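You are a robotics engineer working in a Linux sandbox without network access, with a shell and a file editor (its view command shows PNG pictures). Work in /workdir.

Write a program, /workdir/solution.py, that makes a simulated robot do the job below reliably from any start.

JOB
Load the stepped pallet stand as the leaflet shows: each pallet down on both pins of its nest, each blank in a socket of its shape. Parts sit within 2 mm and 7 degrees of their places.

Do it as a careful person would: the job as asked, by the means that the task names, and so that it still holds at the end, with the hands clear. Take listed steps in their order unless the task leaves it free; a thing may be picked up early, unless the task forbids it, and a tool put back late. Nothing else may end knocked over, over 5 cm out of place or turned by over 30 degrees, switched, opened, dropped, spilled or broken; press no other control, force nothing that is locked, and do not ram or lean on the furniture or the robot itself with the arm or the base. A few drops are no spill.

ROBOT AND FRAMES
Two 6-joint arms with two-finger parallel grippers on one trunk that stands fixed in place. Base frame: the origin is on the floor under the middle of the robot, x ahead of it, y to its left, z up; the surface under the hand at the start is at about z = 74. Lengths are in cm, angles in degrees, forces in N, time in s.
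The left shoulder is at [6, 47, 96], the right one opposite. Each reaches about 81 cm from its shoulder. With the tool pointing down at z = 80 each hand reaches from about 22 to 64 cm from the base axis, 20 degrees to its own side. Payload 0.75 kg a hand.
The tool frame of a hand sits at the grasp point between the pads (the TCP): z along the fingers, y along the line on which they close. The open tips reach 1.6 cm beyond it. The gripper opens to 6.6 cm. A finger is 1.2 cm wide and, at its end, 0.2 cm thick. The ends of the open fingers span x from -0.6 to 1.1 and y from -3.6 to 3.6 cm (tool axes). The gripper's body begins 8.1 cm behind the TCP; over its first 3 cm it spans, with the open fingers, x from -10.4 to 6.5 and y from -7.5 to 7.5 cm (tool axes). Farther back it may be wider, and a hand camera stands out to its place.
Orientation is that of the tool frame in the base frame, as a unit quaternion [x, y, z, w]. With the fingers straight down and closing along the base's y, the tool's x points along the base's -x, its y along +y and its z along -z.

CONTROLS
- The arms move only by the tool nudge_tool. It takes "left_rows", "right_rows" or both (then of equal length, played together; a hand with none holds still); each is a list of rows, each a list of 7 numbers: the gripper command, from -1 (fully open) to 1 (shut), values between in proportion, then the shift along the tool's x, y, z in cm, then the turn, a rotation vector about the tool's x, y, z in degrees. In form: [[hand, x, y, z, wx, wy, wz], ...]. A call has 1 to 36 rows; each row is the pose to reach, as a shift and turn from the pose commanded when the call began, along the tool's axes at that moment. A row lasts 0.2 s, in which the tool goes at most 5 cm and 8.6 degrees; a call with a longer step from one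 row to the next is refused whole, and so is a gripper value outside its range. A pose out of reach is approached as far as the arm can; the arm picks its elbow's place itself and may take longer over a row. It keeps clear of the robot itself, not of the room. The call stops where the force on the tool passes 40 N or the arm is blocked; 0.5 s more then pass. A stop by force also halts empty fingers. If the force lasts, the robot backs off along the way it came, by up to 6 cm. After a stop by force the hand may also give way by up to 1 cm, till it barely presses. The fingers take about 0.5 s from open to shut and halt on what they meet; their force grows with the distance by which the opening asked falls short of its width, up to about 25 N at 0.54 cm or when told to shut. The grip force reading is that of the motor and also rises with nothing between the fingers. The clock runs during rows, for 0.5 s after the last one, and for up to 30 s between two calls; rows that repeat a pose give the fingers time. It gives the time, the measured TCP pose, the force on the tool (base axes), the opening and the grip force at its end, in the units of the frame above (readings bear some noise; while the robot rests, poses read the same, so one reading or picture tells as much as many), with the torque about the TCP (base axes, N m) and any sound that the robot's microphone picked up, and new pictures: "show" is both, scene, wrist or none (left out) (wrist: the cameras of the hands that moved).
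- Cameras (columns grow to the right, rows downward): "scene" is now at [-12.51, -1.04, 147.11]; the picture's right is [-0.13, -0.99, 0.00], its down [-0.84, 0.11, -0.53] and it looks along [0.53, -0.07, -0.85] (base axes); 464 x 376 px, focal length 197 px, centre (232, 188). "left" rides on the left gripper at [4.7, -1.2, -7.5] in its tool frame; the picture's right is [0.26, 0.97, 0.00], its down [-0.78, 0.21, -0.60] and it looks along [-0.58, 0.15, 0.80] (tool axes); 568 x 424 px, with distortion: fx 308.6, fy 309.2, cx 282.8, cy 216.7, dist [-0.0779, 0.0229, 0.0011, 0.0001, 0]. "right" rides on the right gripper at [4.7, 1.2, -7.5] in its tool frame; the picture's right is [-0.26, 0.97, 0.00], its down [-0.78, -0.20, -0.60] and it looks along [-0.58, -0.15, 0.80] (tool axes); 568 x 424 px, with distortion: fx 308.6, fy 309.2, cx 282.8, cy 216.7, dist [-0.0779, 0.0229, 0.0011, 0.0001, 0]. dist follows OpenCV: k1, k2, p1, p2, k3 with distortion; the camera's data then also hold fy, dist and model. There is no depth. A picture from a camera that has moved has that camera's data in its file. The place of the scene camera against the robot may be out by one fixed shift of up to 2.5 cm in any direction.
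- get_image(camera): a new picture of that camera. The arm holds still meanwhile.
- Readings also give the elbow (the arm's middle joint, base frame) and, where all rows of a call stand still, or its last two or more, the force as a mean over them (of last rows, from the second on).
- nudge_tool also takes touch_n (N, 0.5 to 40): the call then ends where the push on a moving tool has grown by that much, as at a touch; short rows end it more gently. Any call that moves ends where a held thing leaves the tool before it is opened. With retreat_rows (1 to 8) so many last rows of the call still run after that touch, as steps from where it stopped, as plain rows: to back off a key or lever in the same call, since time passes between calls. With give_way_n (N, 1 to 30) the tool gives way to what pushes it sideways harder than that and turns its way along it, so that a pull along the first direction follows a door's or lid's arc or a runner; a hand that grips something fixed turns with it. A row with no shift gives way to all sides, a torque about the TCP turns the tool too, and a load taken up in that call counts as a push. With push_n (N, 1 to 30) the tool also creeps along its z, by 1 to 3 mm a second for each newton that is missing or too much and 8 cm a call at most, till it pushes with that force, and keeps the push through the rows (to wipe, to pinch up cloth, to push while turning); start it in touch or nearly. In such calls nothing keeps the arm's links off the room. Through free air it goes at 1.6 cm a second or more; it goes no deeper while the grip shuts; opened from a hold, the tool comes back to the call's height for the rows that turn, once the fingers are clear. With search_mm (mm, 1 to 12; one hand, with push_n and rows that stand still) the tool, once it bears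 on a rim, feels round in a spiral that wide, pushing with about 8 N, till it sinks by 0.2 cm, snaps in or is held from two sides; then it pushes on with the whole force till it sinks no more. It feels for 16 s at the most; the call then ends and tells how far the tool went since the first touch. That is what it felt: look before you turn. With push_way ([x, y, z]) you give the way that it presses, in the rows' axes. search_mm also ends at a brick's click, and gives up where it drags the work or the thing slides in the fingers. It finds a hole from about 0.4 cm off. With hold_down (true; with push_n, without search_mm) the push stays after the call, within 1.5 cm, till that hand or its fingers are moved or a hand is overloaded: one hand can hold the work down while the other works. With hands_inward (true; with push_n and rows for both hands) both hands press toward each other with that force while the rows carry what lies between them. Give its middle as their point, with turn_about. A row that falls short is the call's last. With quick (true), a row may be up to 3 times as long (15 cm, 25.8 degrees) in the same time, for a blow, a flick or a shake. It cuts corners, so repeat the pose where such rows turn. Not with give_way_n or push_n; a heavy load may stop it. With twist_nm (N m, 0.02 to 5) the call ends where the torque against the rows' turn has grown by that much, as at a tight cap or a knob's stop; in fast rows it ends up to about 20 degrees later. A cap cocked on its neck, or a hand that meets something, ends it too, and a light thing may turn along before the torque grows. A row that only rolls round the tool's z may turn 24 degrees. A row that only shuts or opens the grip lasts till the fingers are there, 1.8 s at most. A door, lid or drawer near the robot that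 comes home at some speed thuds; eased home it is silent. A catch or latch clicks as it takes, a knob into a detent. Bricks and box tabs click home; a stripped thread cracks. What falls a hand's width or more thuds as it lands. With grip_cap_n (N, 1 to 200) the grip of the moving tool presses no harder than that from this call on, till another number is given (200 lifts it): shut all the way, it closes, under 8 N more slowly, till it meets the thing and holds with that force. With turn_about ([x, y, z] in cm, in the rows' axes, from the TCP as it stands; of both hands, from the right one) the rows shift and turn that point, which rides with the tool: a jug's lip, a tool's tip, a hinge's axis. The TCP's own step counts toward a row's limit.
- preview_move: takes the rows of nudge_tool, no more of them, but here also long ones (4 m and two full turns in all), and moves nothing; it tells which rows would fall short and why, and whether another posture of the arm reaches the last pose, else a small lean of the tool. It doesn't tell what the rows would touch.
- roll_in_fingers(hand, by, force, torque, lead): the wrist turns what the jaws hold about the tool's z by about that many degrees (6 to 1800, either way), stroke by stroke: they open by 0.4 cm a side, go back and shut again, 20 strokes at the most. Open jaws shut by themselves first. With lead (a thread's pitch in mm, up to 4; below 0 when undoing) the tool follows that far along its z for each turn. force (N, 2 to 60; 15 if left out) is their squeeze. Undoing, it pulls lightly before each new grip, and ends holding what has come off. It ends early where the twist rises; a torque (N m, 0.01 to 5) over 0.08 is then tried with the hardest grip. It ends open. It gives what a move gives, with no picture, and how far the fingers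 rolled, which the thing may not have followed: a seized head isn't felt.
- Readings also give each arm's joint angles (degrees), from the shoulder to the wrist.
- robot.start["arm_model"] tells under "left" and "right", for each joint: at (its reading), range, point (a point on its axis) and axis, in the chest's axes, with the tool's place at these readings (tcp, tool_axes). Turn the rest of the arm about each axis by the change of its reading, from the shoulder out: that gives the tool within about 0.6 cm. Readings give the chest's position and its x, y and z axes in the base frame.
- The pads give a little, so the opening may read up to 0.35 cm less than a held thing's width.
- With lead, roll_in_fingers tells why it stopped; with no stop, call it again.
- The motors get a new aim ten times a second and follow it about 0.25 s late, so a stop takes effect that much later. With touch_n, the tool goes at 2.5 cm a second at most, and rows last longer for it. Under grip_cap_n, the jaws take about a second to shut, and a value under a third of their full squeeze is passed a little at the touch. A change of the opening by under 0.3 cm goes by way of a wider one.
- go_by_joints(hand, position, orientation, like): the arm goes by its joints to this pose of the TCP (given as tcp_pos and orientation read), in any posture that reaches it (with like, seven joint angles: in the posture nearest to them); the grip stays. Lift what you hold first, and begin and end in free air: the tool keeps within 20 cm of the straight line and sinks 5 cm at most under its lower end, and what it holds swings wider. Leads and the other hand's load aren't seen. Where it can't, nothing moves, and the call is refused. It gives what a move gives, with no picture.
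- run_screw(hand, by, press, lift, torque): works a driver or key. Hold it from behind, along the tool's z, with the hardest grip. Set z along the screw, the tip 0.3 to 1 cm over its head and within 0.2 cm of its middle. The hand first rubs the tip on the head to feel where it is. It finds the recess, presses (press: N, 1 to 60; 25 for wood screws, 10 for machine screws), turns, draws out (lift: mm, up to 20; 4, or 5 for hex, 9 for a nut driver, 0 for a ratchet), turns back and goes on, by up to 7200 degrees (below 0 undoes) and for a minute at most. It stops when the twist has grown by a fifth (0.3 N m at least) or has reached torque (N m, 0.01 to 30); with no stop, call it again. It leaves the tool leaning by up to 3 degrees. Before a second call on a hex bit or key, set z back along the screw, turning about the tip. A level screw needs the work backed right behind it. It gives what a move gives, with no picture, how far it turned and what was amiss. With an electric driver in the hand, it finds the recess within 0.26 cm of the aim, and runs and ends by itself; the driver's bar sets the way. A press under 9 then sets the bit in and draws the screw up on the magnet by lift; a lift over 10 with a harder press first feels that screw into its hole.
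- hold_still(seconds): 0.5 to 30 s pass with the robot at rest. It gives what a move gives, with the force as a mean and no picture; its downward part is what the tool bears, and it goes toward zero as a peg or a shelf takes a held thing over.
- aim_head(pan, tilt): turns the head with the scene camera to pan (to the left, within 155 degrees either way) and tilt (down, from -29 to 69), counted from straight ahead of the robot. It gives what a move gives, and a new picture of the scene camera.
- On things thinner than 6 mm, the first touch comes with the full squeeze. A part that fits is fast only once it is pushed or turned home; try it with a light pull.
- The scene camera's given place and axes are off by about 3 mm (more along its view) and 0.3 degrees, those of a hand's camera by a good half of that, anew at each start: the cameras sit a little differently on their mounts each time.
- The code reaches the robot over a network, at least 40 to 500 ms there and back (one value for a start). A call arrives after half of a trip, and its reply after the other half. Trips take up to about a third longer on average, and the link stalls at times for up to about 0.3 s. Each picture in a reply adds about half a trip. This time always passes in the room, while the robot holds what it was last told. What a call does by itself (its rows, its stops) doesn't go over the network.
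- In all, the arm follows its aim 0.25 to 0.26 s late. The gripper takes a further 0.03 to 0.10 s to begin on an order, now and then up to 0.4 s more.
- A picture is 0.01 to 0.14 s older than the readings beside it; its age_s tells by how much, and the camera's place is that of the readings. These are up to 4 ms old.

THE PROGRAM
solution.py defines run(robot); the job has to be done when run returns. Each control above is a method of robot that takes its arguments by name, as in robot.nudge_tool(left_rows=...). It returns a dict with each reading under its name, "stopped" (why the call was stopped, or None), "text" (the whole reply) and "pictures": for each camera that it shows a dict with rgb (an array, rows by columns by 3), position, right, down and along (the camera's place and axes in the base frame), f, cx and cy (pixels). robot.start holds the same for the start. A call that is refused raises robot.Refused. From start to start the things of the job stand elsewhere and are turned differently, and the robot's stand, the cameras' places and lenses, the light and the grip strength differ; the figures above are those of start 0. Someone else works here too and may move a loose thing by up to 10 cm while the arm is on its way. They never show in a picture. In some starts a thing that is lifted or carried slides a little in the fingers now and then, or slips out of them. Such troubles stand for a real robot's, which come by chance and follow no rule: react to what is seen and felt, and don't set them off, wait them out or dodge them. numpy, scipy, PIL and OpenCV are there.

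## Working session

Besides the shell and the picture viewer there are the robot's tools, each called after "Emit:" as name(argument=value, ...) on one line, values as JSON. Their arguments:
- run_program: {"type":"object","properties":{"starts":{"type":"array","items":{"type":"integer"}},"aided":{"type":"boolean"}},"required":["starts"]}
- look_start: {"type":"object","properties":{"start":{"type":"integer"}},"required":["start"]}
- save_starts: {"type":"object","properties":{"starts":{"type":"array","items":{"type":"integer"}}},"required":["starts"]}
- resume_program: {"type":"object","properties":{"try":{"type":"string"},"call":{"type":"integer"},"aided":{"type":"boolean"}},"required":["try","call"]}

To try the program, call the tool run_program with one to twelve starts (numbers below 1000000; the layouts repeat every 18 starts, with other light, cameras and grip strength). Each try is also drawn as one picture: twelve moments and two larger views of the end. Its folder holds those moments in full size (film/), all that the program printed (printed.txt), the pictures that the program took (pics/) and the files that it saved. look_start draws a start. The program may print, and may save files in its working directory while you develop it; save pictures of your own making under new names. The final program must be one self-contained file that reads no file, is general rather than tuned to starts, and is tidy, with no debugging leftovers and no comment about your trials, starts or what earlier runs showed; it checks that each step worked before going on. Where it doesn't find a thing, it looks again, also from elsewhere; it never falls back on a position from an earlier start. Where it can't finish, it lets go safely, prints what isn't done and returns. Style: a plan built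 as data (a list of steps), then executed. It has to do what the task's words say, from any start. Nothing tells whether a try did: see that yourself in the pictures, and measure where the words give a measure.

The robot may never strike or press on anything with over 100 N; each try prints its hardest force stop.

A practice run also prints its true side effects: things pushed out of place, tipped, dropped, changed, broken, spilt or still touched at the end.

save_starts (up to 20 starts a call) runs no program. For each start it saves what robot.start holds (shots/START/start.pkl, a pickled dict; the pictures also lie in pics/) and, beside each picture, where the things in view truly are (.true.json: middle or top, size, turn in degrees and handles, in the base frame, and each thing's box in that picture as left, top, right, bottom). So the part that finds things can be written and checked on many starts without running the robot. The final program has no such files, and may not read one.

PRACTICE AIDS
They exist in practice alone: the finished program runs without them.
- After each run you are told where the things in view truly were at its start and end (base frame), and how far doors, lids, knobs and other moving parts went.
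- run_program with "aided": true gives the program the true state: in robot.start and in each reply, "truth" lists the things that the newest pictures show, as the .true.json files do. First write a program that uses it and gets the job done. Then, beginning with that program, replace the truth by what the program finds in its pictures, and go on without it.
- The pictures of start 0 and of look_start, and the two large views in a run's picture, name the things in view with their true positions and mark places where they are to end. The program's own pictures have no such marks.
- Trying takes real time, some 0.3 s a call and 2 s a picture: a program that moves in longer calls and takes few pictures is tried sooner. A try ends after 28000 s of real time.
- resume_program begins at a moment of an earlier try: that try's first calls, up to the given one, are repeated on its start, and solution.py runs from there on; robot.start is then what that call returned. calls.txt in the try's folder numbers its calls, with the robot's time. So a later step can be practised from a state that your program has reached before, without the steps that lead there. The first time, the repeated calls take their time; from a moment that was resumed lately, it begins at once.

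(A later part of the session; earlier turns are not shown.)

```bash
cd /workdir; cat src/50_parts.py src/55_world.py
```

```text
# ------------------------------------------------------------------ finding the parts

Find = namedtuple("Find", "pose merit seen")
GREYS = ("steel", "aluminium")
CHART_CELL = 0.5
CHART = np.stack(np.meshgrid(np.arange(14, 92, CHART_CELL), np.arange(-118, 90, CHART_CELL), indexing="ij"), axis=-1)


def attitudes(kind, tilts, step):
    """Turns of a part about the upright, from each of some tilts, without those that look alike."""
    chosen = []
    for tilt, yaw in itertools.product(tilts, np.arange(0, 360, step)):
        frame = pose(turn=yaw * Z) @ tilt
        alike = np.einsum("aij,bij->ab", frame @ kind.twins, np.reshape(chosen, (-1, 4, 4)))
        if alike.max(initial=0) < 2 + 2 * np.cos(np.radians(0.7 * step)) and not (
                kind.is_round and yaw and abs(frame[2, 2]) > 0.99):
            chosen.append(frame)
    return chosen


ANY_TILT = [pose(turn=tilt * X) @ pose(turn=spin * Z) for tilt in range(0, 181, 30)
            for spin in np.linspace(0, 180, 1 + round(5 * np.sin(np.radians(tilt))), endpoint=False)]
ATTITUDES = {name: [attitudes(kind, kind.rests[:1], 12), attitudes(kind, kind.rests[1:], 15),
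                    attitudes(kind, ANY_TILT, 30)] for name, kind in KINDS.items()}
# How a blank may come to rest in a socket, counted from its seat.
LODGED = np.array([np.eye(4)] + [pose(0.4 * Z + 0.014 * tilt * way, tilt * np.cross(Z, way))
                                 for tilt in (14, 26) for way in at_height(polygon(1, 12), 0)])


def edge_marks(pixels, normals):
    """Edge points as vectors that are close where both their places and their bearings are."""
    doubled = np.square(normals @ (1, 1j))
    return np.c_[pixels, 5 * doubled.real, 5 * doubled.imag]


class Glance:
    """One picture, searched for parts.

    stand is the shape of the stand with its load, and its pose; support is what a part may lie on.
    """

    def __init__(self, view, camera, stand, support):
        self.view, self.camera, self.support = view, camera, support
        self.back = inverse(camera)
        shape, frame = stand[0], self.back @ stand[1]
        self.others = [(shape, frame)]
        self.stand_edges = KDTree(edge_marks(*view.outline(shape, frame)[1:]))
        self.open = view.free & ~widened(view.covered(carry(frame, corners) for corners in shape.corners), 3)
        self.masks = colour_masks(view)
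        self.painted = np.any([self.masks[colour] for colour in BLANK_FOR], axis=0)
        self.plain = view.free & ~widened(self.painted | self.masks["brass"], 2)
        self.shade = self.shade_of(self.plain & self.open) + self.shade_of(self.plain & ~self.open)

    def shade_of(self, area):
        """How much brighter each pixel of an area is than those of it that lie around."""
        grey = blurred(self.view.rgb.mean(axis=2), 1)
        neutral = np.indices(grey[::4, ::4].shape).sum(axis=0) % 2 * 255
        width = np.clip(int(1.8 * self.view.focal[0] / (self.camera[2, 3] - self.support.bench)), 12, 40)
        usual = cv2.medianBlur(np.where(area[::4, ::4], grey[::4, ::4], neutral).astype(np.uint8), 2 * width + 1)
        return np.where(area, np.log((grey + 4) / (cv2.resize(usual, tuple(self.view.size)) + 4.0)), 0)

    def discount(self, name, place):
        """Leaves a seated pallet out of the search; what is light grey in its place stands out the more."""
        patch = self.patch(name, place)
        self.masks[name] &= ~widened(patch, 4)
        self.shade[patch & self.plain & (self.shade > -0.4)] = 0.45

    def from_above(self, height):
        """The pixels of the chart's cells at some height over the bench, and which are seen well."""
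        cells = np.dstack([CHART, np.full(CHART.shape[:2], self.support.bench + height)])
        seen = carry(self.back, cells)
        pixels = self.view.pixels(seen).astype(np.float32)
        steep = self.camera[2, 3] - cells[..., 2] > 0.5 * norm(seen)
        return pixels, steep & (norm(seen) < 56) & (seen[..., 2] > 4) & self.view.shows(pixels)

    def seeds(self, strayed):
        """Kinds and pixels where the colours hint at a part; on the stand only for kinds that have strayed."""
        pixels, seen = self.from_above(2)
        hints = {**self.masks, "steel": np.clip(-self.shade / 0.7, 0, 1.3), "aluminium": np.clip(self.shade / 0.4, 0, 1)}
        for name, hint in hints.items():
            hint = hint * (self.open | (name in strayed or name not in GREYS))
            flat = cv2.remap(hint.astype(np.float32), pixels, None, cv2.INTER_LINEAR) * seen
            strength = blurred(flat, 1.7) - blurred(flat, 5) if KINDS[name].is_blank else blurred(flat, 3.5)
            for cell in np.argwhere((strength > 0.25) & (strength >= cv2.dilate(strength, disc(5)))):
                yield name, pixels[tuple(cell)]

    def patch(self, name, place):
        return self.view.covered(carry(self.back @ place, corners) for corners in KINDS[name].shape.corners)

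    def in_view(self, name, place):
        """The share of a part that the picture would show."""
        kind = KINDS[name]
        points = carry(self.back @ place, kind.shape.points[::4])
        seen = (points[:, 2] > 3) & self.view.shows(self.view.pixels(points))
        for shape, frame in self.others:
            seen[seen] = ~shape.hides(carry(inverse(frame), points[seen]), inverse(frame)[:3, 3], -0.15)
        return seen.mean()

    def clarity(self, point):
        """How well the picture shows a place: 1 from half a metre straight above."""
        link = self.camera[:3, 3] - point
        return 50 / norm(link) * np.sqrt(max(unit(link)[2], 0))

    def judge(self, name, fit):
        """Adds to a fit's edges how well the colours fill its outline, and no more than that."""
        kind, place = KINDS[name], self.camera @ fit.pose
        whole = inner = self.patch(name, place)
        if name == "aluminium":
            inner = self.view.covered([carry(fit.pose, kind.corners[np.argsort(kind.corners @ place[2, :3])[4:]])])
        scale = self.view.focal[0] / max(fit.pose[2, 3], 8)
        before_stand = 2 * self.open[whole].sum() < self.view.free[whole].sum()
        known = self.open if name in GREYS and not before_stand else self.view.free
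        inner, ring = inner & known, widened(whole, 2 + 0.5 * scale) & ~widened(whole, 1 + 0.15 * scale) & known
        if inner.sum() < 20 or ring.sum() < 20:
            return Find(place, 0.0, 0.0)
        inside, outside = self.tell_apart(name, inner, ring)
        around = np.argwhere(ring) - np.argwhere(whole).mean(axis=0)
        spill = 2 * max(np.mean(outside & (around @ way > 0)) for way in polygon(1, 8))
        _, pixels, normals = self.view.outline(kind.shape, fit.pose)
        merit = fit.share + inside.mean() - spill - self.stray(pixels, inner, scale)
        if name == "aluminium" and before_stand:  # the treads have its colour, so their edges prove nothing
            borrowed = self.stand_edges.query(edge_marks(pixels, normals))[0] < 1 + 0.17 * scale
            merit -= max(borrowed.sum() / (len(borrowed) + 1) - 0.15, 0)
        if name == "steel":  # it has the colour of shadows, so its edges count for more
            merit += (fit.share - 0.6 + spill) / 2
        self.terms = getattr(self, 'terms', []) + [(merit, fit.share, inside.mean(), spill, fit.share + inside.mean() - spill - merit)]  # DEV
        return Find(place, merit, self.in_view(name, place))

    def tell_apart(self, name, inner, ring):
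        """Which pixels within an outline, and which around it, look like the part."""
        if name not in GREYS:
            glare = (self.shade[inner] > 0.3) & (name == "brass") & (self.masks[name][inner].mean() > 0.15)
            return self.masks[name][inner] | glare, self.masks[name][ring]
        brighter = np.mean(self.shade[inner]) - np.median(self.shade[ring])
        plausible = brighter > 0.15 if name == "aluminium" else self.shade[inner].mean() < -0.05
        inside, outside = self.view.tone[inner], self.view.tone[ring]
        swatches = [np.array([band.mean(axis=0) for band in np.array_split(tones[tones.sum(axis=1).argsort()], 3)])
                    for tones in (inside, outside)]
        own, other = (norm(np.vstack([inside, outside])[:, None] - swatch).min(axis=1) for swatch in swatches)
        return np.split((own + 2 < other) & plausible, [len(inside)])

    def stray(self, outline, inner, scale):
        """How much of the edges inside a part's outline its model does not account for."""
        columns, rows = np.rint(outline).astype(int).T
        drawn = np.zeros(inner.shape, bool)
        drawn[rows, columns] = True
        strength = sum(np.square(slope[inner]).sum(axis=1) for slope in self.view.slopes)
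        strength = np.square(strength / (strength + 25))
        return strength[~widened(drawn, 1.5 + 0.13 * scale)[inner]].sum() / (strength.sum() + 1)

    def resting(self, kind, frame, pixel):
        """The pose, turned like frame, in which a part seen at a pixel lies on its support."""
        ray = self.camera[:3, 3] + np.arange(5, 80, 0.05)[:, None] * (self.view.rays(pixel) @ self.camera[:3, :3].T)
        offset = frame[:3, :3] @ kind.middle
        middle = ray[(ray[:, 2] - offset[2] - kind.depth(frame) < self.support.under(ray)).argmax()]
        return moved(frame, middle - offset - frame[:3, 3])

    def refine(self, name, place, flat):
        """Fits a part from a guess: as lying flat on its support, or else as it may."""
        frame = self.back @ place
        first = np.clip(0.45 * self.view.focal[0] / max(frame[2, 3], 5), 4, 10)
        slack = (0.6, 0.6, 0.25, 0.5, 0.5, 15) if flat else (0.6, 0.6, 0.6, 15, 15, 15)
        fit = self.view.fit(KINDS[name].shape, frame, slack, (first, 3, 2), self.others, axes=place[:3, :3])
        return self.judge(name, fit)

    def follow(self, name, place, span=1.2):
        """Finds a part again near where it was."""
        kind = KINDS[name]
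        matches = self.view.search(kind.shape, [self.back @ place], span, self.others)
        if not matches:
            return Find(place, 0.0, 0.0)
        flat, rest = is_flat(kind, place), self.support.under(place[:3, 3]) + kind.depth(place)
        height = rest if flat and abs(rest - place[2, 3]) < 0.8 else place[2, 3]
        spot = on_level(self.view, self.camera, self.view.pixels(matches[0][:3, 3]), height)[0]
        return self.refine(name, moved(levelled(kind, place) if flat else place, spot - place[:3, 3]), flat)

    def in_socket(self, name, seat):
        """The best pose for a blank that is down in a socket or stuck in its mouth."""
        kind, frame = KINDS[name], self.back @ seat
        mouth = self.view.pixels(carry(frame, at_height(polygon(0.6, 8), PALLET_HEIGHT - PLATE - BLANK_HEIGHT / 2)))
        if not self.view.shows(mouth).all() or self.painted[self.view.index(mouth)].mean() > 0.6:
            return Find(seat, 0.0, 0.0)
        guesses = [frame] + self.view.search(kind.shape, frame @ LODGED, 0.3, self.others)[:5]
        fit = max((self.view.match(kind, guess, (0.1, 0.1, 0.1, 2, 2, 2), self.others) for guess in guesses),
                  key=lambda fit: fit.share)
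        return Find(self.camera @ fit.pose, 2.2 * fit.share - 0.1, min(fit.count / 70, 1))

    def pinpoint(self, name, place, others=None):
        """Fits the outline of a part that is close by and about where it is thought to be."""
        slack = (0.4, 0.4, 0.12, 0.3, 0.3, 8) if is_flat(KINDS[name], place) else (0.4, 0.4, 0.4, 6, 6, 6)
        fit = self.view.fit(KINDS[name].contour, self.back @ place, slack, (6, 3, 2), others or self.others,
                            axes=place[:3, :3])
        return fit._replace(pose=self.camera @ fit.pose)

    def identify(self, name, pixel):
        """The best pose for a part near a pixel: upright, else on a side, else leaning."""
        kind, best = KINDS[name], Find(None, 0.0, 0.0)
        least_seen, least_merit = (0.85, name in GREYS) if self.open[self.view.index(pixel)] else (0.5, 0.4)
        for stage, frames in enumerate(ATTITUDES[name]):
            guesses = [self.back @ self.resting(kind, frame, pixel) for frame in frames]
            for match in self.view.search(kind.shape, guesses, 0.5 + 0.4 * kind.radius, self.others)[:2 + 2 * stage]:
                place = self.resting(kind, self.camera @ match, self.view.pixels(carry(match, kind.middle)))
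                find = self.refine(name, place, stage < 2)
                find = find._replace(merit=find.merit - (0, 0.08, 0.3)[stage])
                best = max(best, find, key=lambda find: find.merit)
            hopeless = stage > 0 and (best.seen < least_seen or best.merit < least_merit)
            if best.merit > (1.65, 1.35, 0)[stage] or hopeless:
                break
        return best


def levelled(kind, place):
    """The pose turned about its origin onto the nearest side on which the part lies flat."""
    ups = np.array([rest @ twin for rest in kind.rests for twin in kind.twins])[:, 2, :3]
    if kind.is_round:
        ups = np.array([Z, -Z, unit(place[2, :3] * (1, 1, 0))])
    up = place[:3, :3] @ ups[(ups @ place[2, :3]).argmax()]
    return moved(place, turn=unit(np.cross(up, Z)) * np.degrees(np.arccos(min(up[2], 1))))


def is_flat(kind, place):
    return norm(gap(place, levelled(kind, place))[1]) < 7
# ------------------------------------------------------------------ what is where

class Part:
    """A pallet or a blank.  nest is set once it is seated; proof grows with each good sight of it."""

    def __init__(self, name, place):
        self.name, self.kind, self.pose = name, KINDS[name], place
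        self.nest, self.proof, self.clarity = None, 0.0, 0.0

    @property
    def middle(self):
        return carry(self.pose, self.kind.middle)


class World:
    """All that the pictures have shown of the bench."""

    CREDIBLE, SURE = 0.95, 0.3

    def __init__(self, calibration):
        self.calibration = calibration
        self.parts, self.board, self.tray = [], None, None
        self.grain = np.zeros(CHART.shape[:2], complex)
        self.looks = np.zeros(CHART.shape[:2])
        self.bare = np.zeros(CHART.shape[:2], bool)
        self.trodden = np.zeros(CHART.shape[:2], bool)  # where parts have stood
        self.mishaps = []  # poses of a hand at which something went wrong
        self.strayed = set()  # the kinds of which a part has got lost

    @property
    def stand(self):
        return self.calibration.stand

    @property
    def bench(self):
        return self.stand[2, 3]

    def loose(self, name=None):
        return [part for part in self.parts if part.nest is None and name in (None, part.name)]

    def sure(self, name=None):
        return [part for part in self.loose(name) if part.proof >= self.SURE]

    def in_nests(self, blanks):
        return [part for part in self.parts if part.nest and part.kind.is_blank == blanks]

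    def missing(self):
        """The kinds of which not all parts are known for sure."""
        return {name for name in KINDS
                if sum(part.name == name and part.proof >= self.SURE for part in self.parts) < len(NESTS) // 3}

    def seat(self, kind, nest):
        """Where a part belongs, in the stand's frame."""
        return nest_pose(*nest) @ pose((PLATE + BLANK_HEIGHT / 2) * kind.is_blank * Z)

    def place_of(self, part):
        return part.pose if part.nest is None else self.stand @ self.seat(part.kind, part.nest)

    def on_stand(self, part):
        return STAND.distance(carry(inverse(self.stand), [part.middle]) * (1, 1, 0) + Z)[0] < 0

    def failures(self, point):
        return sum(norm(mishap[:3, 3] - point) < 3 for mishap in self.mishaps)

    def seated(self, name, nest):
        return next((part for part in self.parts if (part.name, part.nest) == (name, nest)), None)

    def loaded_stand(self, without=None):
        """The shape of the stand with all that is seated on it."""
        shape = Shape().join(STAND, np.zeros(3))
        for part in self.parts:
            if part.nest and part is not without:
                shape.join(part.kind.shape, self.seat(part.kind, part.nest)[:3, 3])
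        return shape

    def floors(self):
        solids = [carry(self.stand, corners) for corners in STAND.corners if np.ptp(corners[:, 0]) > 1]
        solids += [carry(self.place_of(part), corners) for part in self.in_nests(blanks=False)
                   for corners in (part.kind.shape.corners[0], np.vstack(part.kind.shape.corners[1:]))]
        if self.tray is not None:
            solids.append(carry(self.tray, at_height(oblong(*TRAY_HALF), TRAY_FLOOR)))
        return solids

    def relief(self, without=(), layers=0):
        """The heights of things; with layers, as if every nest held a pallet (1) and a blank as well (2)."""
        if not any(self.calibration.sights.values()):
            return Relief(self.bench + 16, [])
        things = [(STAND, self.stand), (TRAY, self.tray)]
        things += [(part.kind.shape, self.place_of(part)) for part in self.parts
                   if part not in without and part.proof > 0.15]
        solids = [carry(place, corners) for shape, place in things if place is not None for corners in shape.corners]
        loads = (at_height(oblong(4.3, 3), PALLET_HEIGHT + 0.6), at_height(oblong(2, 2.2), PLATE + BLANK_HEIGHT + 0.6))
        solids += [carry(self.stand @ nest_pose(*nest), load) for nest in NESTS for load in loads[:layers]]
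        if self.board is None:
            solids += [carry(self.stand, box((19 + z / 2, 55), (-35, 35), (z,))) for z in range(2, 30, 2)]
        else:
            solids += [carry(self.board @ BOARD_FACE, box((0, BOARD_WIDTH), (y, y + 1), (0,))) for y in range(31)]
        return Relief(self.bench, [PLATFORM] + self.floors() + solids)

    def glance(self, view, camera):
        hidden = [PLATFORM] + ([] if self.board is None else [carry(self.board, BOARD.corners[0])])
        view.free = view.free & ~widened(view.covered(carry(inverse(camera), corners) for corners in hidden), 3)
        glance = Glance(view, camera, (self.loaded_stand(), self.stand), Relief(self.bench, self.floors()))
        for part in self.in_nests(blanks=False):
            glance.discount(part.name, self.place_of(part))
        return glance

    def update(self, glance):
        """Checks the known parts against a picture and adds those that are new."""
        taken = np.zeros(glance.open.shape, bool)
        for part in self.in_nests(blanks=True):
            taken |= glance.patch(part.name, self.place_of(part))
        missed = []
        for part in sorted(self.loose(), key=lambda part: -part.proof):
            seen = glance.in_view(part.name, part.pose)
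            if seen < 0.3 or glance.clarity(part.middle) < 0.7:
                continue
            find = glance.follow(part.name, part.pose)
            patch = glance.patch(part.name, find.pose)
            if find.merit > (1.45 if seen > 0.8 else 0.9) and taken[patch].sum() < 0.5 * patch.sum():
                self.confirm(part, find, glance)
                taken |= patch
            elif seen > 0.8:
                missed.append((part, find))
        seeds = [(part.name, glance.view.pixels(carry(glance.back, part.middle)), find) for part, find in missed]
        seeds += [(name, pixel, Find(None, 0.0, 0.0)) for name, pixel in glance.seeds(self.strayed)]
        near, finds = widened(taken, 5), []
        for name, pixel, find in seeds:
            if not near[glance.view.index(pixel)]:
                finds.append((name, max(find, glance.identify(name, pixel), key=lambda find: find.merit)))
        for pallet in self.in_nests(blanks=False):
            name = BLANK_FOR[pallet.name]
            if not self.seated(name, pallet.nest):
                finds.append((name, glance.in_socket(name, self.stand @ self.seat(KINDS[name], pallet.nest))))
        missed = [part for part, _ in missed]
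        for name, find in sorted(finds, key=lambda entry: -entry[1].merit):
            if find.merit < self.CREDIBLE or find.seen < 0.7:
                continue
            patch = glance.patch(name, find.pose)
            if taken[patch].sum() < 0.3 * patch.sum():
                taken |= patch
                part = self.adopt(name, find.pose)
                self.confirm(part, find, glance)
                missed = [other for other in missed if other is not part]
        for part in missed:
            if not taken[glance.patch(part.name, part.pose)].any():
                part.proof, part.clarity = min(part.proof, 0.5) - 0.2, 0.0
        for one, rival in itertools.combinations(self.loose(), 2):
            if norm(one.middle - rival.middle) < 1.6 and min(one.proof, rival.proof) > 0:
                one.proof, rival.proof = one.proof - rival.proof, rival.proof - one.proof
        self.parts = [part for part in self.parts if part.proof > 0]
        self.strayed &= self.missing()
        self.chart(glance)

    def adopt(self, name, place):
        """The known part that lies about there, or else a new one."""
        new = Part(name, place)
        for part in self.loose(name):
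            if norm(part.middle - new.middle) < part.kind.radius:
                return part
        self.parts.append(new)
        return new

    def confirm(self, part, find, glance):
        clarity = glance.clarity(part.middle) * find.seen ** 2 * (find.merit - 0.8)
        if clarity > 0.8 * part.clarity:
            part.pose, part.clarity = part.kind.nearest_twin(find.pose, part.pose), clarity
        part.proof += max(find.merit - 1.15, 0.02 * find.merit) * (find.seen / max(self.failures(part.middle), 1)) ** 2
        if part.proof > self.SURE:
            self.trodden |= norm(CHART - part.middle[:2]) < part.kind.radius + 1.5

    def chart(self, glance):
        """Notes where the bench shows edges at the height of the tray's rim, and where it is bare."""
        pixels, seen = glance.from_above(TRAY_RIM)
        seen &= cv2.remap(glance.open.astype(np.uint8), pixels, None, cv2.INTER_NEAREST) > 0
        seen = ~widened(~seen, 1)
        grain = grain_of(cv2.remap(blurred(glance.view.tone, 1.2), pixels, None, cv2.INTER_LINEAR), 9)
        self.grain += seen * grain
        self.looks += seen
        shade = cv2.remap(glance.shade.astype(np.float32), pixels, None, cv2.INTER_LINEAR)
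        self.bare |= seen & (abs(grain) < 0.3) & (abs(shade) < 0.2)

    def find_tray(self):
        grain = (self.grain / np.maximum(self.looks, 1)).astype(np.complex64)
        blanks = np.median([part.middle[:2] for part in self.parts if part.kind.is_blank] + [self.stand[:2, 3]], axis=0)
        half, matches = int(norm(TRAY_HALF) / CHART_CELL) + 2, []
        for yaw in np.arange(-90, 90, 1.5):
            turned = pose(turn=yaw * Z)
            cells = np.rint(carry(turned, TRAY.points)[:, :2] / CHART_CELL).astype(int) + half
            ways = carry(turned, TRAY.ways)
            rim = np.zeros((2 * half + 1,) * 2, np.complex64)
            rim[tuple(cells.T)] = np.square(ways[:, 0] - 1j * ways[:, 1]) / len(cells)
            score = sum(cv2.filter2D(np.ascontiguousarray(half_of(grain)), -1, np.ascontiguousarray(half_of(rim)),
                                     borderType=cv2.BORDER_CONSTANT) for half_of in (np.real, np.imag))
            score = blurred(score, 1) * (norm(CHART - blanks) < 30)
            cell = np.unravel_index(score.argmax(), score.shape)
            matches.append((score[cell], pose((*CHART[cell], self.bench)) @ turned))
        score, tray = max(matches, key=lambda match: match[0])
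        self.tray_score = score  # DEV
        self.tray = tray if score > 0.3 else None

    def spots(self, part, shoulders, count=8):
        """Free places for a part, among the other parts and within easy reach from some shoulders."""
        free = np.zeros(self.bare.shape, np.uint8)
        cv2.fillConvexPoly(free, cv2.convexHull(np.argwhere(self.trodden)[:, ::-1].astype(np.int32)), 1)
        relief = self.relief(without=[part])
        heights = relief.under(CHART)
        free &= (self.bare | self.trodden) & (heights < self.bench + TRAY_FLOOR + 0.05)
        elbow_room, head_room = (cv2.distanceTransform(mask.astype(np.uint8), cv2.DIST_L2, 5) * CHART_CELL
                                 for mask in (free, heights < self.bench + 4))
        cost = sum(np.maximum(abs(norm(CHART - shoulder[:2]) - 46), 7) for shoulder in shoulders)
        cost += 0.1 * norm(CHART - part.middle[:2]) - 2 * np.minimum(elbow_room, 8) - np.minimum(head_room, 11)
        cost[elbow_room < part.kind.radius + 0.8] = np.inf
        spots = []
        while len(spots) < count and cost.min() < np.inf:
            cell = np.unravel_index(cost.argmin(), cost.shape)
            spots.append(np.r_[CHART[cell], heights[cell]])
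            cost[norm(CHART - CHART[cell]) < 5] = np.inf
        return spots
```

```bash
cd /workdir; cat src/30_vision.py src/45_room.py; cat dev/lo3.py
```

```text
# ------------------------------------------------------------------ pictures

Fit = namedtuple("Fit", "pose share count spread")


def blurred(image, width):
    return cv2.GaussianBlur(image.astype(np.float32), (0, 0), width)


def disc(radius):
    return cv2.getStructuringElement(cv2.MORPH_ELLIPSE, (2 * int(radius) + 1,) * 2)


def widened(mask, radius):
    return cv2.dilate(mask.astype(np.uint8), disc(radius)) > 0


def slopes_of(tone):
    return [cv2.Scharr(tone, -1, *order, scale=1 / 32) for order in ((1, 0), (0, 1))]


def grain_of(tone, faint):
    """Edges as complex numbers: of size 0 to 1, at twice the angle of their normals."""
    right, down = slopes_of(tone)
    grain = np.square(right + 1j * down).sum(axis=2)
    return grain / (abs(grain) + faint ** 2)


class View:
    """One picture with its lens."""

    def __init__(self, picture):
        self.rgb = np.ascontiguousarray(picture["rgb"], dtype=np.uint8)
        self.size = np.array(self.rgb.shape[1::-1])
        self.focal = np.array([picture["f"], picture.get("fy", picture["f"])])
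        self.centre = np.array([picture["cx"], picture["cy"]])
        self.bend = np.asarray(picture.get("dist", np.zeros(5)), float)
        axes = np.array([picture["right"], picture["down"], picture["along"]]).T
        self.read = pose(picture["position"], turn_of(axes))
        self.free = np.ones(self.rgb.shape[:2], bool)
        self.white = np.ones(3)
        tone = 16 * np.sqrt(self.rgb + 8.0)
        tint = tone - tone.mean(axis=2, keepdims=True)
        self.tone = blurred(tone + 2 * tint / np.sqrt(1 + np.square(norm(tint) / 25))[..., None], 0.7)
        self.slopes = slopes_of(self.tone)

    def pixels(self, points):
        """Where points, given in the camera's frame, lie in the picture."""
        flat = np.clip(points[..., :2] / np.maximum(points[..., 2:], 0.05), -3, 3)
        x, y = flat[..., 0], flat[..., 1]
        k1, k2, p1, p2, k3 = self.bend
        r2 = np.minimum(x * x + y * y, 3.0)
        radial = 1 + r2 * (k1 + r2 * (k2 + r2 * k3))
        bent = np.stack([x * radial + 2 * p1 * x * y + p2 * (r2 + 2 * x * x),
                         y * radial + 2 * p2 * x * y + p1 * (r2 + 2 * y * y)], axis=-1)
        return bent * self.focal + self.centre

    def rays(self, pixels):
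        pixels = np.asarray(pixels, float).reshape(-1, 2)
        rays = at_height((pixels - self.centre) / self.focal, 1)
        for _ in range(8):
            rays[:, :2] += (pixels - self.pixels(rays)) / self.focal
        return unit(rays)

    def index(self, pixels):
        spots = np.clip(np.rint(pixels), 0, self.size - 1).astype(int)
        return spots[..., 1], spots[..., 0]

    def shows(self, pixels, border=3):
        return ((pixels >= border) & (pixels <= self.size - 1 - border)).all(axis=-1) & self.free[self.index(pixels)]

    def covered(self, solids):
        """The pixels that some convex solids take up, each given by its corners in the camera's frame."""
        mask = np.zeros(self.free.shape, np.uint8)
        for corners in solids:
            if np.ptp(corners, axis=0).max() > 12:
                parts = np.linspace(0, 1, 12)[:, None, None, None]
                corners = (corners + parts * (corners[:, None] - corners)).reshape(-1, 3)
            corners = corners[corners[:, 2] > 0.4 * norm(corners)]
            if len(corners) > 2:
                cv2.fillConvexPoly(mask, cv2.convexHull(np.rint(self.pixels(corners)).astype(np.int32)), 1)
        return mask > 0

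    def outline(self, shape, frame, others=()):
        """The visible edge points of a shape, with their pixels and normals."""
        eye = inverse(frame)[:3, 3]
        points, ways = shape.edges(eye)
        seen = carry(frame, points)
        keep = np.flatnonzero((seen[:, 2] > 2) & self.shows(self.pixels(seen)))
        for other, place in others:
            back = inverse(place)
            keep = keep[~other.hides(carry(back, seen[keep]), back[:3, 3], 0.08)]
        keep = keep[~shape.hides(points[keep], eye)]
        pixels = self.pixels(seen[keep])
        along = self.pixels(seen[keep] + 0.01 * ways[keep] @ frame[:3, :3].T) - pixels
        lengths = np.minimum(125 * norm(along) * seen[keep, 2] / self.focal[0], 1)
        spaced = np.diff(np.rint(np.cumsum(lengths)), prepend=0) > 0  # fewer points on edges that are seen end on
        normals = unit(along)[:, ::-1] * [-1, 1]
        return points[keep][spaced], pixels[spaced], normals[spaced]

    def contrast(self, pixels, normals):
        """The strength of the picture's edges across the normals, and along them."""
        grid = pixels.astype(np.float32)
        right, down = (cv2.remap(slope, grid, None, cv2.INTER_CUBIC) for slope in self.slopes)
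        nx, ny = normals[..., :1], normals[..., 1:]
        return norm(right * nx + down * ny), norm(right * ny - down * nx)

    def crossings(self, pixels, normals, reach):
        """Offsets and weights of the clearest edges met along each normal."""
        steps = np.arange(-reach - 1, reach + 1.1, 0.5 if reach < 5 else 1.0)
        probes = pixels[:, None] + steps[None, :, None] * normals[:, None]
        across, along = self.contrast(probes, normals[:, None].astype(np.float32))
        before, here, after = across[:, :-2], across[:, 1:-1], across[:, 2:]
        peak = (here > before) & (here >= after) & (here > 2 * along[:, 1:-1])
        peak &= self.shows(probes[:, 1:-1], 1)
        weight = np.where(peak & (here > 1.2), here ** 2 / (here ** 2 + 3.5 ** 2), 0)
        fine = 0.5 * (after - before) / np.maximum(2 * here - before - after, 1e-6)
        offset = steps[1:-1] + np.clip(fine, -1, 1) * (steps[1] - steps[0])
        best = np.argsort(-weight, axis=1)[:, :5]
        return np.take_along_axis(offset, best, 1), np.take_along_axis(weight, best, 1)

    def search(self, shape, guesses, span, others=()):
        """Slides guessed poses across the picture by up to span cm; gives where they match, best first."""
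        scale, half = 7, int(7 * (span + 7))
        middle = self.pixels(guesses[0][:3, 3])
        zoom = scale * max(guesses[0][2, 3], 5) / self.focal[0]
        warp, size = np.c_[zoom * np.eye(2), half - zoom * middle], (2 * half, 2 * half)
        tone = blurred(self.tone, 0.45 / zoom) if zoom < 0.7 else self.tone
        grain = grain_of(cv2.warpAffine(tone, warp, size, borderMode=cv2.BORDER_REPLICATE), 3)
        known = cv2.warpAffine(self.free.astype(np.uint8), warp, size) > 0
        layers = [np.where(known, np.maximum((grain * 1j ** (-k / 2)).real, 0) ** 2, 0.2) for k in range(8)]
        layers = np.array([blurred(layer, 1.0) for layer in layers])
        steps = np.arange(-int(scale * span / 2), int(scale * span / 2) + 1) * 2
        shifts = np.array(list(itertools.product(steps, steps)))
        matches = []
        for guess in guesses:
            _, pixels, normals = self.outline(shape, guess, others)
            if len(pixels) < 20:
                continue
            layer = np.rint(np.arctan2(normals[::2, 1], normals[::2, 0]) * 8 / np.pi).astype(int) % 8
            spots = (np.rint(half + zoom * (pixels[::2] - middle)).astype(int) + shifts[:, None]).clip(0, 2 * half - 1)
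            scores = layers[layer, spots[..., 1], spots[..., 0]].sum(axis=1) / (len(layer) + 10)
            before, after = self.rays([middle, middle + shifts[scores.argmax()] / zoom])
            matches.append((scores.max(), moved(guess, (after / after[2] - before / before[2]) * guess[2, 3])))
        return [frame for _, frame in sorted(matches, key=lambda match: -match[0])]

    def fit(self, shape, guess, slack, reaches=(8, 4, 2), others=(), anchor=None, axes=np.eye(3)):
        """Moves a shape from a guessed pose in the camera's frame onto the picture's edges.

        slack says how far it may stray from anchor, along and about the rows of axes (in its own frame).
        """
        frame, anchor = guess, guess if anchor is None else anchor
        springs = np.kron(np.eye(2), axes) / np.asarray(slack, float)[:, None]
        stiffness = springs.T @ springs
        for reach in reaches:
            points, pixels, normals = self.outline(shape, frame, others)
            if len(points) < 12:
                return Fit(guess, 0.0, 0, np.linalg.inv(stiffness))
            offsets, weights = self.crossings(pixels, normals, reach)
            motions = np.concatenate([np.broadcast_to(np.eye(3), (len(points), 3, 3)),
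                                      np.radians(np.cross(np.eye(3), points[:, None]))], axis=1)
            nudged = self.pixels(carry(frame, points[:, None] + 1e-3 * motions))
            slope = 1e3 * np.einsum("nkc,nc->nk", nudged - pixels[:, None], normals)
            for blur in reach * np.array([0.6, 0.6, 0.45, 0.45, 0.3, 0.3]):
                went = np.sum((self.pixels(carry(frame, points)) - pixels) * normals, axis=1)
                misses = offsets - went[:, None]
                belief = weights * np.exp(-0.5 * (misses / blur) ** 2)
                belief *= weights / (belief.sum(axis=1, keepdims=True) + 0.15)
                trust = 1 / (3 * blur ** 2)
                knowledge = trust * slope.T @ (slope * belief.sum(axis=1)[:, None]) + stiffness
                home = inverse(frame) @ anchor
                pull = trust * slope.T @ (belief * misses).sum(axis=1)
                step = np.linalg.solve(knowledge, pull + stiffness @ np.r_[home[:3, 3], turn_of(home)])
                frame = frame @ pose(step[:3], step[3:])
        tolerance = np.hypot(0.9, shape.bevel * self.focal[0] / max(frame[2, 3], 5))
        found = (weights * np.exp(-0.5 * (misses / tolerance) ** 2)).max(axis=1)
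        return Fit(frame, found.mean(), len(found), np.linalg.inv(knowledge))

    def match(self, kind, guess, slack, others, **springs):
        """Fits a part by its contour, and rates the fit by all its edges."""
        fit = self.fit(kind.contour, guess, slack, (5, 3, 2), others, **springs)
        whole = self.fit(kind.shape, fit.pose, [1e-3] * 6, (3,), others)
        return fit._replace(share=(fit.share + whole.share) / 2, count=whole.count)
# ------------------------------------------------------------------ keeping clear

def skin(corners, spacing):
    """Points all over the convex hull of some corners."""
    points = []
    for a, b, c in np.asarray(corners)[ConvexHull(corners).simplices]:
        count = int(max(norm(a - b), norm(b - c), norm(c - a)) / spacing * 2) + 1
        points += [a + (i * (b - a) + j * (c - a)) / count for i in range(count + 1) for j in range(count + 1 - i)]
    points = np.array(points)
    chosen = list(corners)
    nearest = norm(points[:, None] - np.asarray(corners)).min(axis=1)
    while nearest.max() > 0.7 * spacing:
        chosen.append(points[nearest.argmax()])
        nearest = np.minimum(nearest, norm(points - chosen[-1]))
    return np.array(chosen)


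def box(*spans):
    return np.array(list(itertools.product(*spans)), float)


BLADE_SKIN = skin(BLADE, 0.9)
FINGER_SKIN = np.vstack([BLADE_SKIN[BLADE_SKIN[:, 2] > -2.5], skin(BLADE, 1.6), skin(KNUCKLE, 2)])
BODY_SKIN = np.vstack([skin(box(*spans), spacing) for *spans, spacing in (
    ((-2, 1.8), (-7.5, 7.5), (-10, -7.8), 1.8), ((1.8, 6.5), (-2.7, 2.7), (-10, -7.0), 1.8),
    ((-11, -3), (-2.3, 2.3), (-14.5, -9.6), 2), ((-3.3, 3.3), (-3.3, 3.3), (-23, -9.5), 2.8))])
PLATFORM = box((-20, 18.3), (-63, 63), (76, 84))


def fingers_skin(opening):
    return np.vstack([on_finger(FINGER_SKIN, side, opening) for side in (-1, 1)])


class Relief:
    """The height of everything on the bench, also widened by a few margins."""

    CELL, CORNER, CELLS = 0.25, np.array([-10.0, -125.0]), (480, 920)
    MARGINS = (0.0, 0.25, 0.75, 1.5, 2.5)

    def __init__(self, bench, solids):
        heights = np.full(self.CELLS, bench, np.float32)
        for corners in sorted(solids, key=lambda corners: corners[:, 2].max()):
            outline = np.rint(16 * (corners[:, :2] - self.CORNER)[:, ::-1] / self.CELL).astype(np.int32)
            cv2.fillConvexPoly(heights, cv2.convexHull(outline), float(corners[:, 2].max()), shift=4)
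        self.bench = bench
        self.heights = [cv2.dilate(heights, disc(margin / self.CELL)) for margin in self.MARGINS]

    def under(self, points, level=0):
        cells = ((points[..., :2] - self.CORNER) / self.CELL + 0.5).astype(np.int32)
        return self.heights[level][cells[..., 0].clip(0, self.CELLS[0] - 1), cells[..., 1].clip(0, self.CELLS[1] - 1)]

    def above(self, frames, points, level):
        """How far the lowest of some points, carried by each frame, is above what lies under it."""
        placed = points @ frames[:, :3, :3].transpose(0, 2, 1) + frames[:, None, :3, 3]
        return (placed[..., 2] - self.under(placed, level)).min(axis=1, initial=np.inf)

    def forearm_above(self, arm, tools):
        forearm = arm.linkage.forearm(tools)
        return (forearm[..., 2] - self.under(forearm, 4)).min(axis=1)

    def lack(self, arm, tools, load):
        """How much higher each pose would have to be for a hand and its load to pass at speed."""
        points = np.vstack([fingers_skin(arm.opening), load])
        lowest = (tools[:, 2, :3] @ points.T).min(axis=1) + tools[:, 2, 3]
        return np.max([1.6 - self.above(tools, points, 3), 2.2 - self.above(tools, BODY_SKIN, 4),
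                       -self.forearm_above(arm, tools), self.bench + BLANK_HEIGHT + 1.2 - lowest], axis=0)

    def room(self, arm, tools, opening):
        """For each pose of the hand: 0 if it would touch something, up to 3 if it is well clear."""
        fingers, grade = fingers_skin(opening), np.zeros(len(tools), int)
        left = np.flatnonzero(self.forearm_above(arm, tools) > 0)
        for level, (finger_gap, body_gap) in enumerate(((0.1, 0.4), (0.1, 1.2), (1.2, 2.0)), 1):
            left = left[self.above(tools[left], BODY_SKIN, level + 1) > body_gap]
            left = left[self.above(tools[left], fingers, level) > finger_gap]
            grade[left] = level
        return grade

    def in_sight(self, eyes, points):
        """Whether nothing stands between the eyes and the points."""
        way = unit(eyes - points)
        clear = np.ones(way.shape[:-1], bool)
        for distance in (1, 2, 3, 4, 5.5, 7, 9, 11, 13, 16):
            probes = points + np.minimum(distance, norm(eyes - points))[..., None] * way
            clear &= probes[..., 2] > self.under(probes)
        return clear


LEANS = np.array([pose(turn=lean / 5 * Y) for lean in sorted(range(-200, 201), key=abs)])


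def raised(arm, tool, rise):
    """The pose straight above another, leaning about the fingertips as far as the arm's reach needs."""
    x, y, _ = carry(tool, TIP) - arm.linkage.shoulder
    pivot = pose(carry(tool, TIP), np.degrees(np.arctan2(y, x)) * Z)
    higher = moved(pivot, rise * Z) @ LEANS[:1 + int(25 * abs(rise))] @ inverse(pivot) @ tool
    able = arm.leeway(higher) > min(2, arm.leeway(tool) - 1)
    return higher[able.argmax()] if able.any() else tool


def route(arm, goal, relief, load):
    """Joint angles along a way to a pose that rises only where, and only as far as, it has to."""
    linkage = arm.linkage
    first, last = linkage.angles(np.array([arm.tool, goal]))
    steps = np.arange(3 + int((abs(last - first) * (1, 1, 0.6, 0.4, 0.4, 0.2)).max()))
    tools = direct = linkage.tool(np.linspace(first, last, len(steps)))
    rises = np.zeros(len(steps))
    for _ in range(8):
        lack = relief.lack(arm, tools, load)
        if lack.max() <= 0:
            return linkage.angles(np.vstack([straight(arm.tool, tools[0]), tools, straight(tools[-1], goal)]))
        rises = (rises + (lack > 0) * (lack + 0.3) - 0.6 * abs(steps - steps[:, None])).max(axis=1)
        tools = np.array([raised(arm, tool, rise) for tool, rise in zip(direct, rises)])
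    raise Trouble("no clear way for the arm")


def lookouts(arm, bench):
    """A spread of easy poses well above the bench, to look around from."""
    q = np.random.default_rng(0).uniform((-100, -45, 25, -40, 20, -165), (100, 62, 150, 40, 115, 165), (30000, 6))
    tools = arm.linkage.tool(q)
    x, y, z = tools[:, :3, 3].T
    return tools[(abs(z - bench - 28) < 16) & (x > 20) & (y * np.sign(arm.linkage.shoulder[1]) > -20)
                 & (tools[:, 2, 2] < -0.4) & (arm.leeway(tools) > 8)][:4000]


def sharpness(arm, tools, points, relief, facing=Z):
    """For each pose, the pixels that a cm at each point would take up; zero where it isn't seen."""
    eyes = (tools @ arm.eye.mount)[:, :3, 3]
    links = eyes[:, None] - points
    steepness = unit(links) @ facing
    seen = arm.eye.sees((points - tools[:, None, :3, 3]) @ tools[:, :3, :3], arm.WIDEST - 1.4, 24) & (steepness > 0.45)
    which, where = np.nonzero(seen)
    seen[which, where] = relief.in_sight(eyes[which], points[where])
    return seen * arm.eye.lens.focal[0] * np.sqrt(abs(steepness)) / norm(links)


def effort(arm, tools):
    """About how many seconds the way to each pose takes."""
    return abs(arm.linkage.angles(tools) - arm.joints).max(axis=-1) / 38
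from show import *
import time
ims=[];lab=[]
for d,nest,S in pickle.load(open('dev/lodged.pkl','rb')):
    print(d,nest)
    for e in (S+[None]*6)[:6]:
        if e is None: ims.append(np.zeros((160,160,3),np.uint8));lab.append('');continue
        W,a,v=restore(d,e);g=W.glance(v,e['camera']);seat=W.stand@W.seat(KINDS['aluminium'],nest);px=v.pixels(carry(g.back,seat[:3,3]+.7*Z));s=v.focal[0]/carry(g.back,seat[:3,3])[2]
        f=g.in_socket('aluminium',seat)
        print('  ',e['n'],'%.2f %.2f'%(f.merit,f.seen),np.r_[gap(seat,KINDS['aluminium'].nearest_twin(f.pose,seat))].round(1),'follow %.2f'%g.follow('aluminium',f.pose).merit)
        im=overlay(v,[(KINDS['aluminium'].shape,g.back@f.pose)],sc=3);ims.append(cv2.resize(cv2.getRectSubPix(im,(int(21*s),)*2,tuple(px*3+1)),(160,160),interpolation=cv2.INTER_AREA));lab.append('%d %.2f'%(e['n'],f.merit))
mont(ims[:42],'/tmp/m.png',6,1,lab[:42])
```

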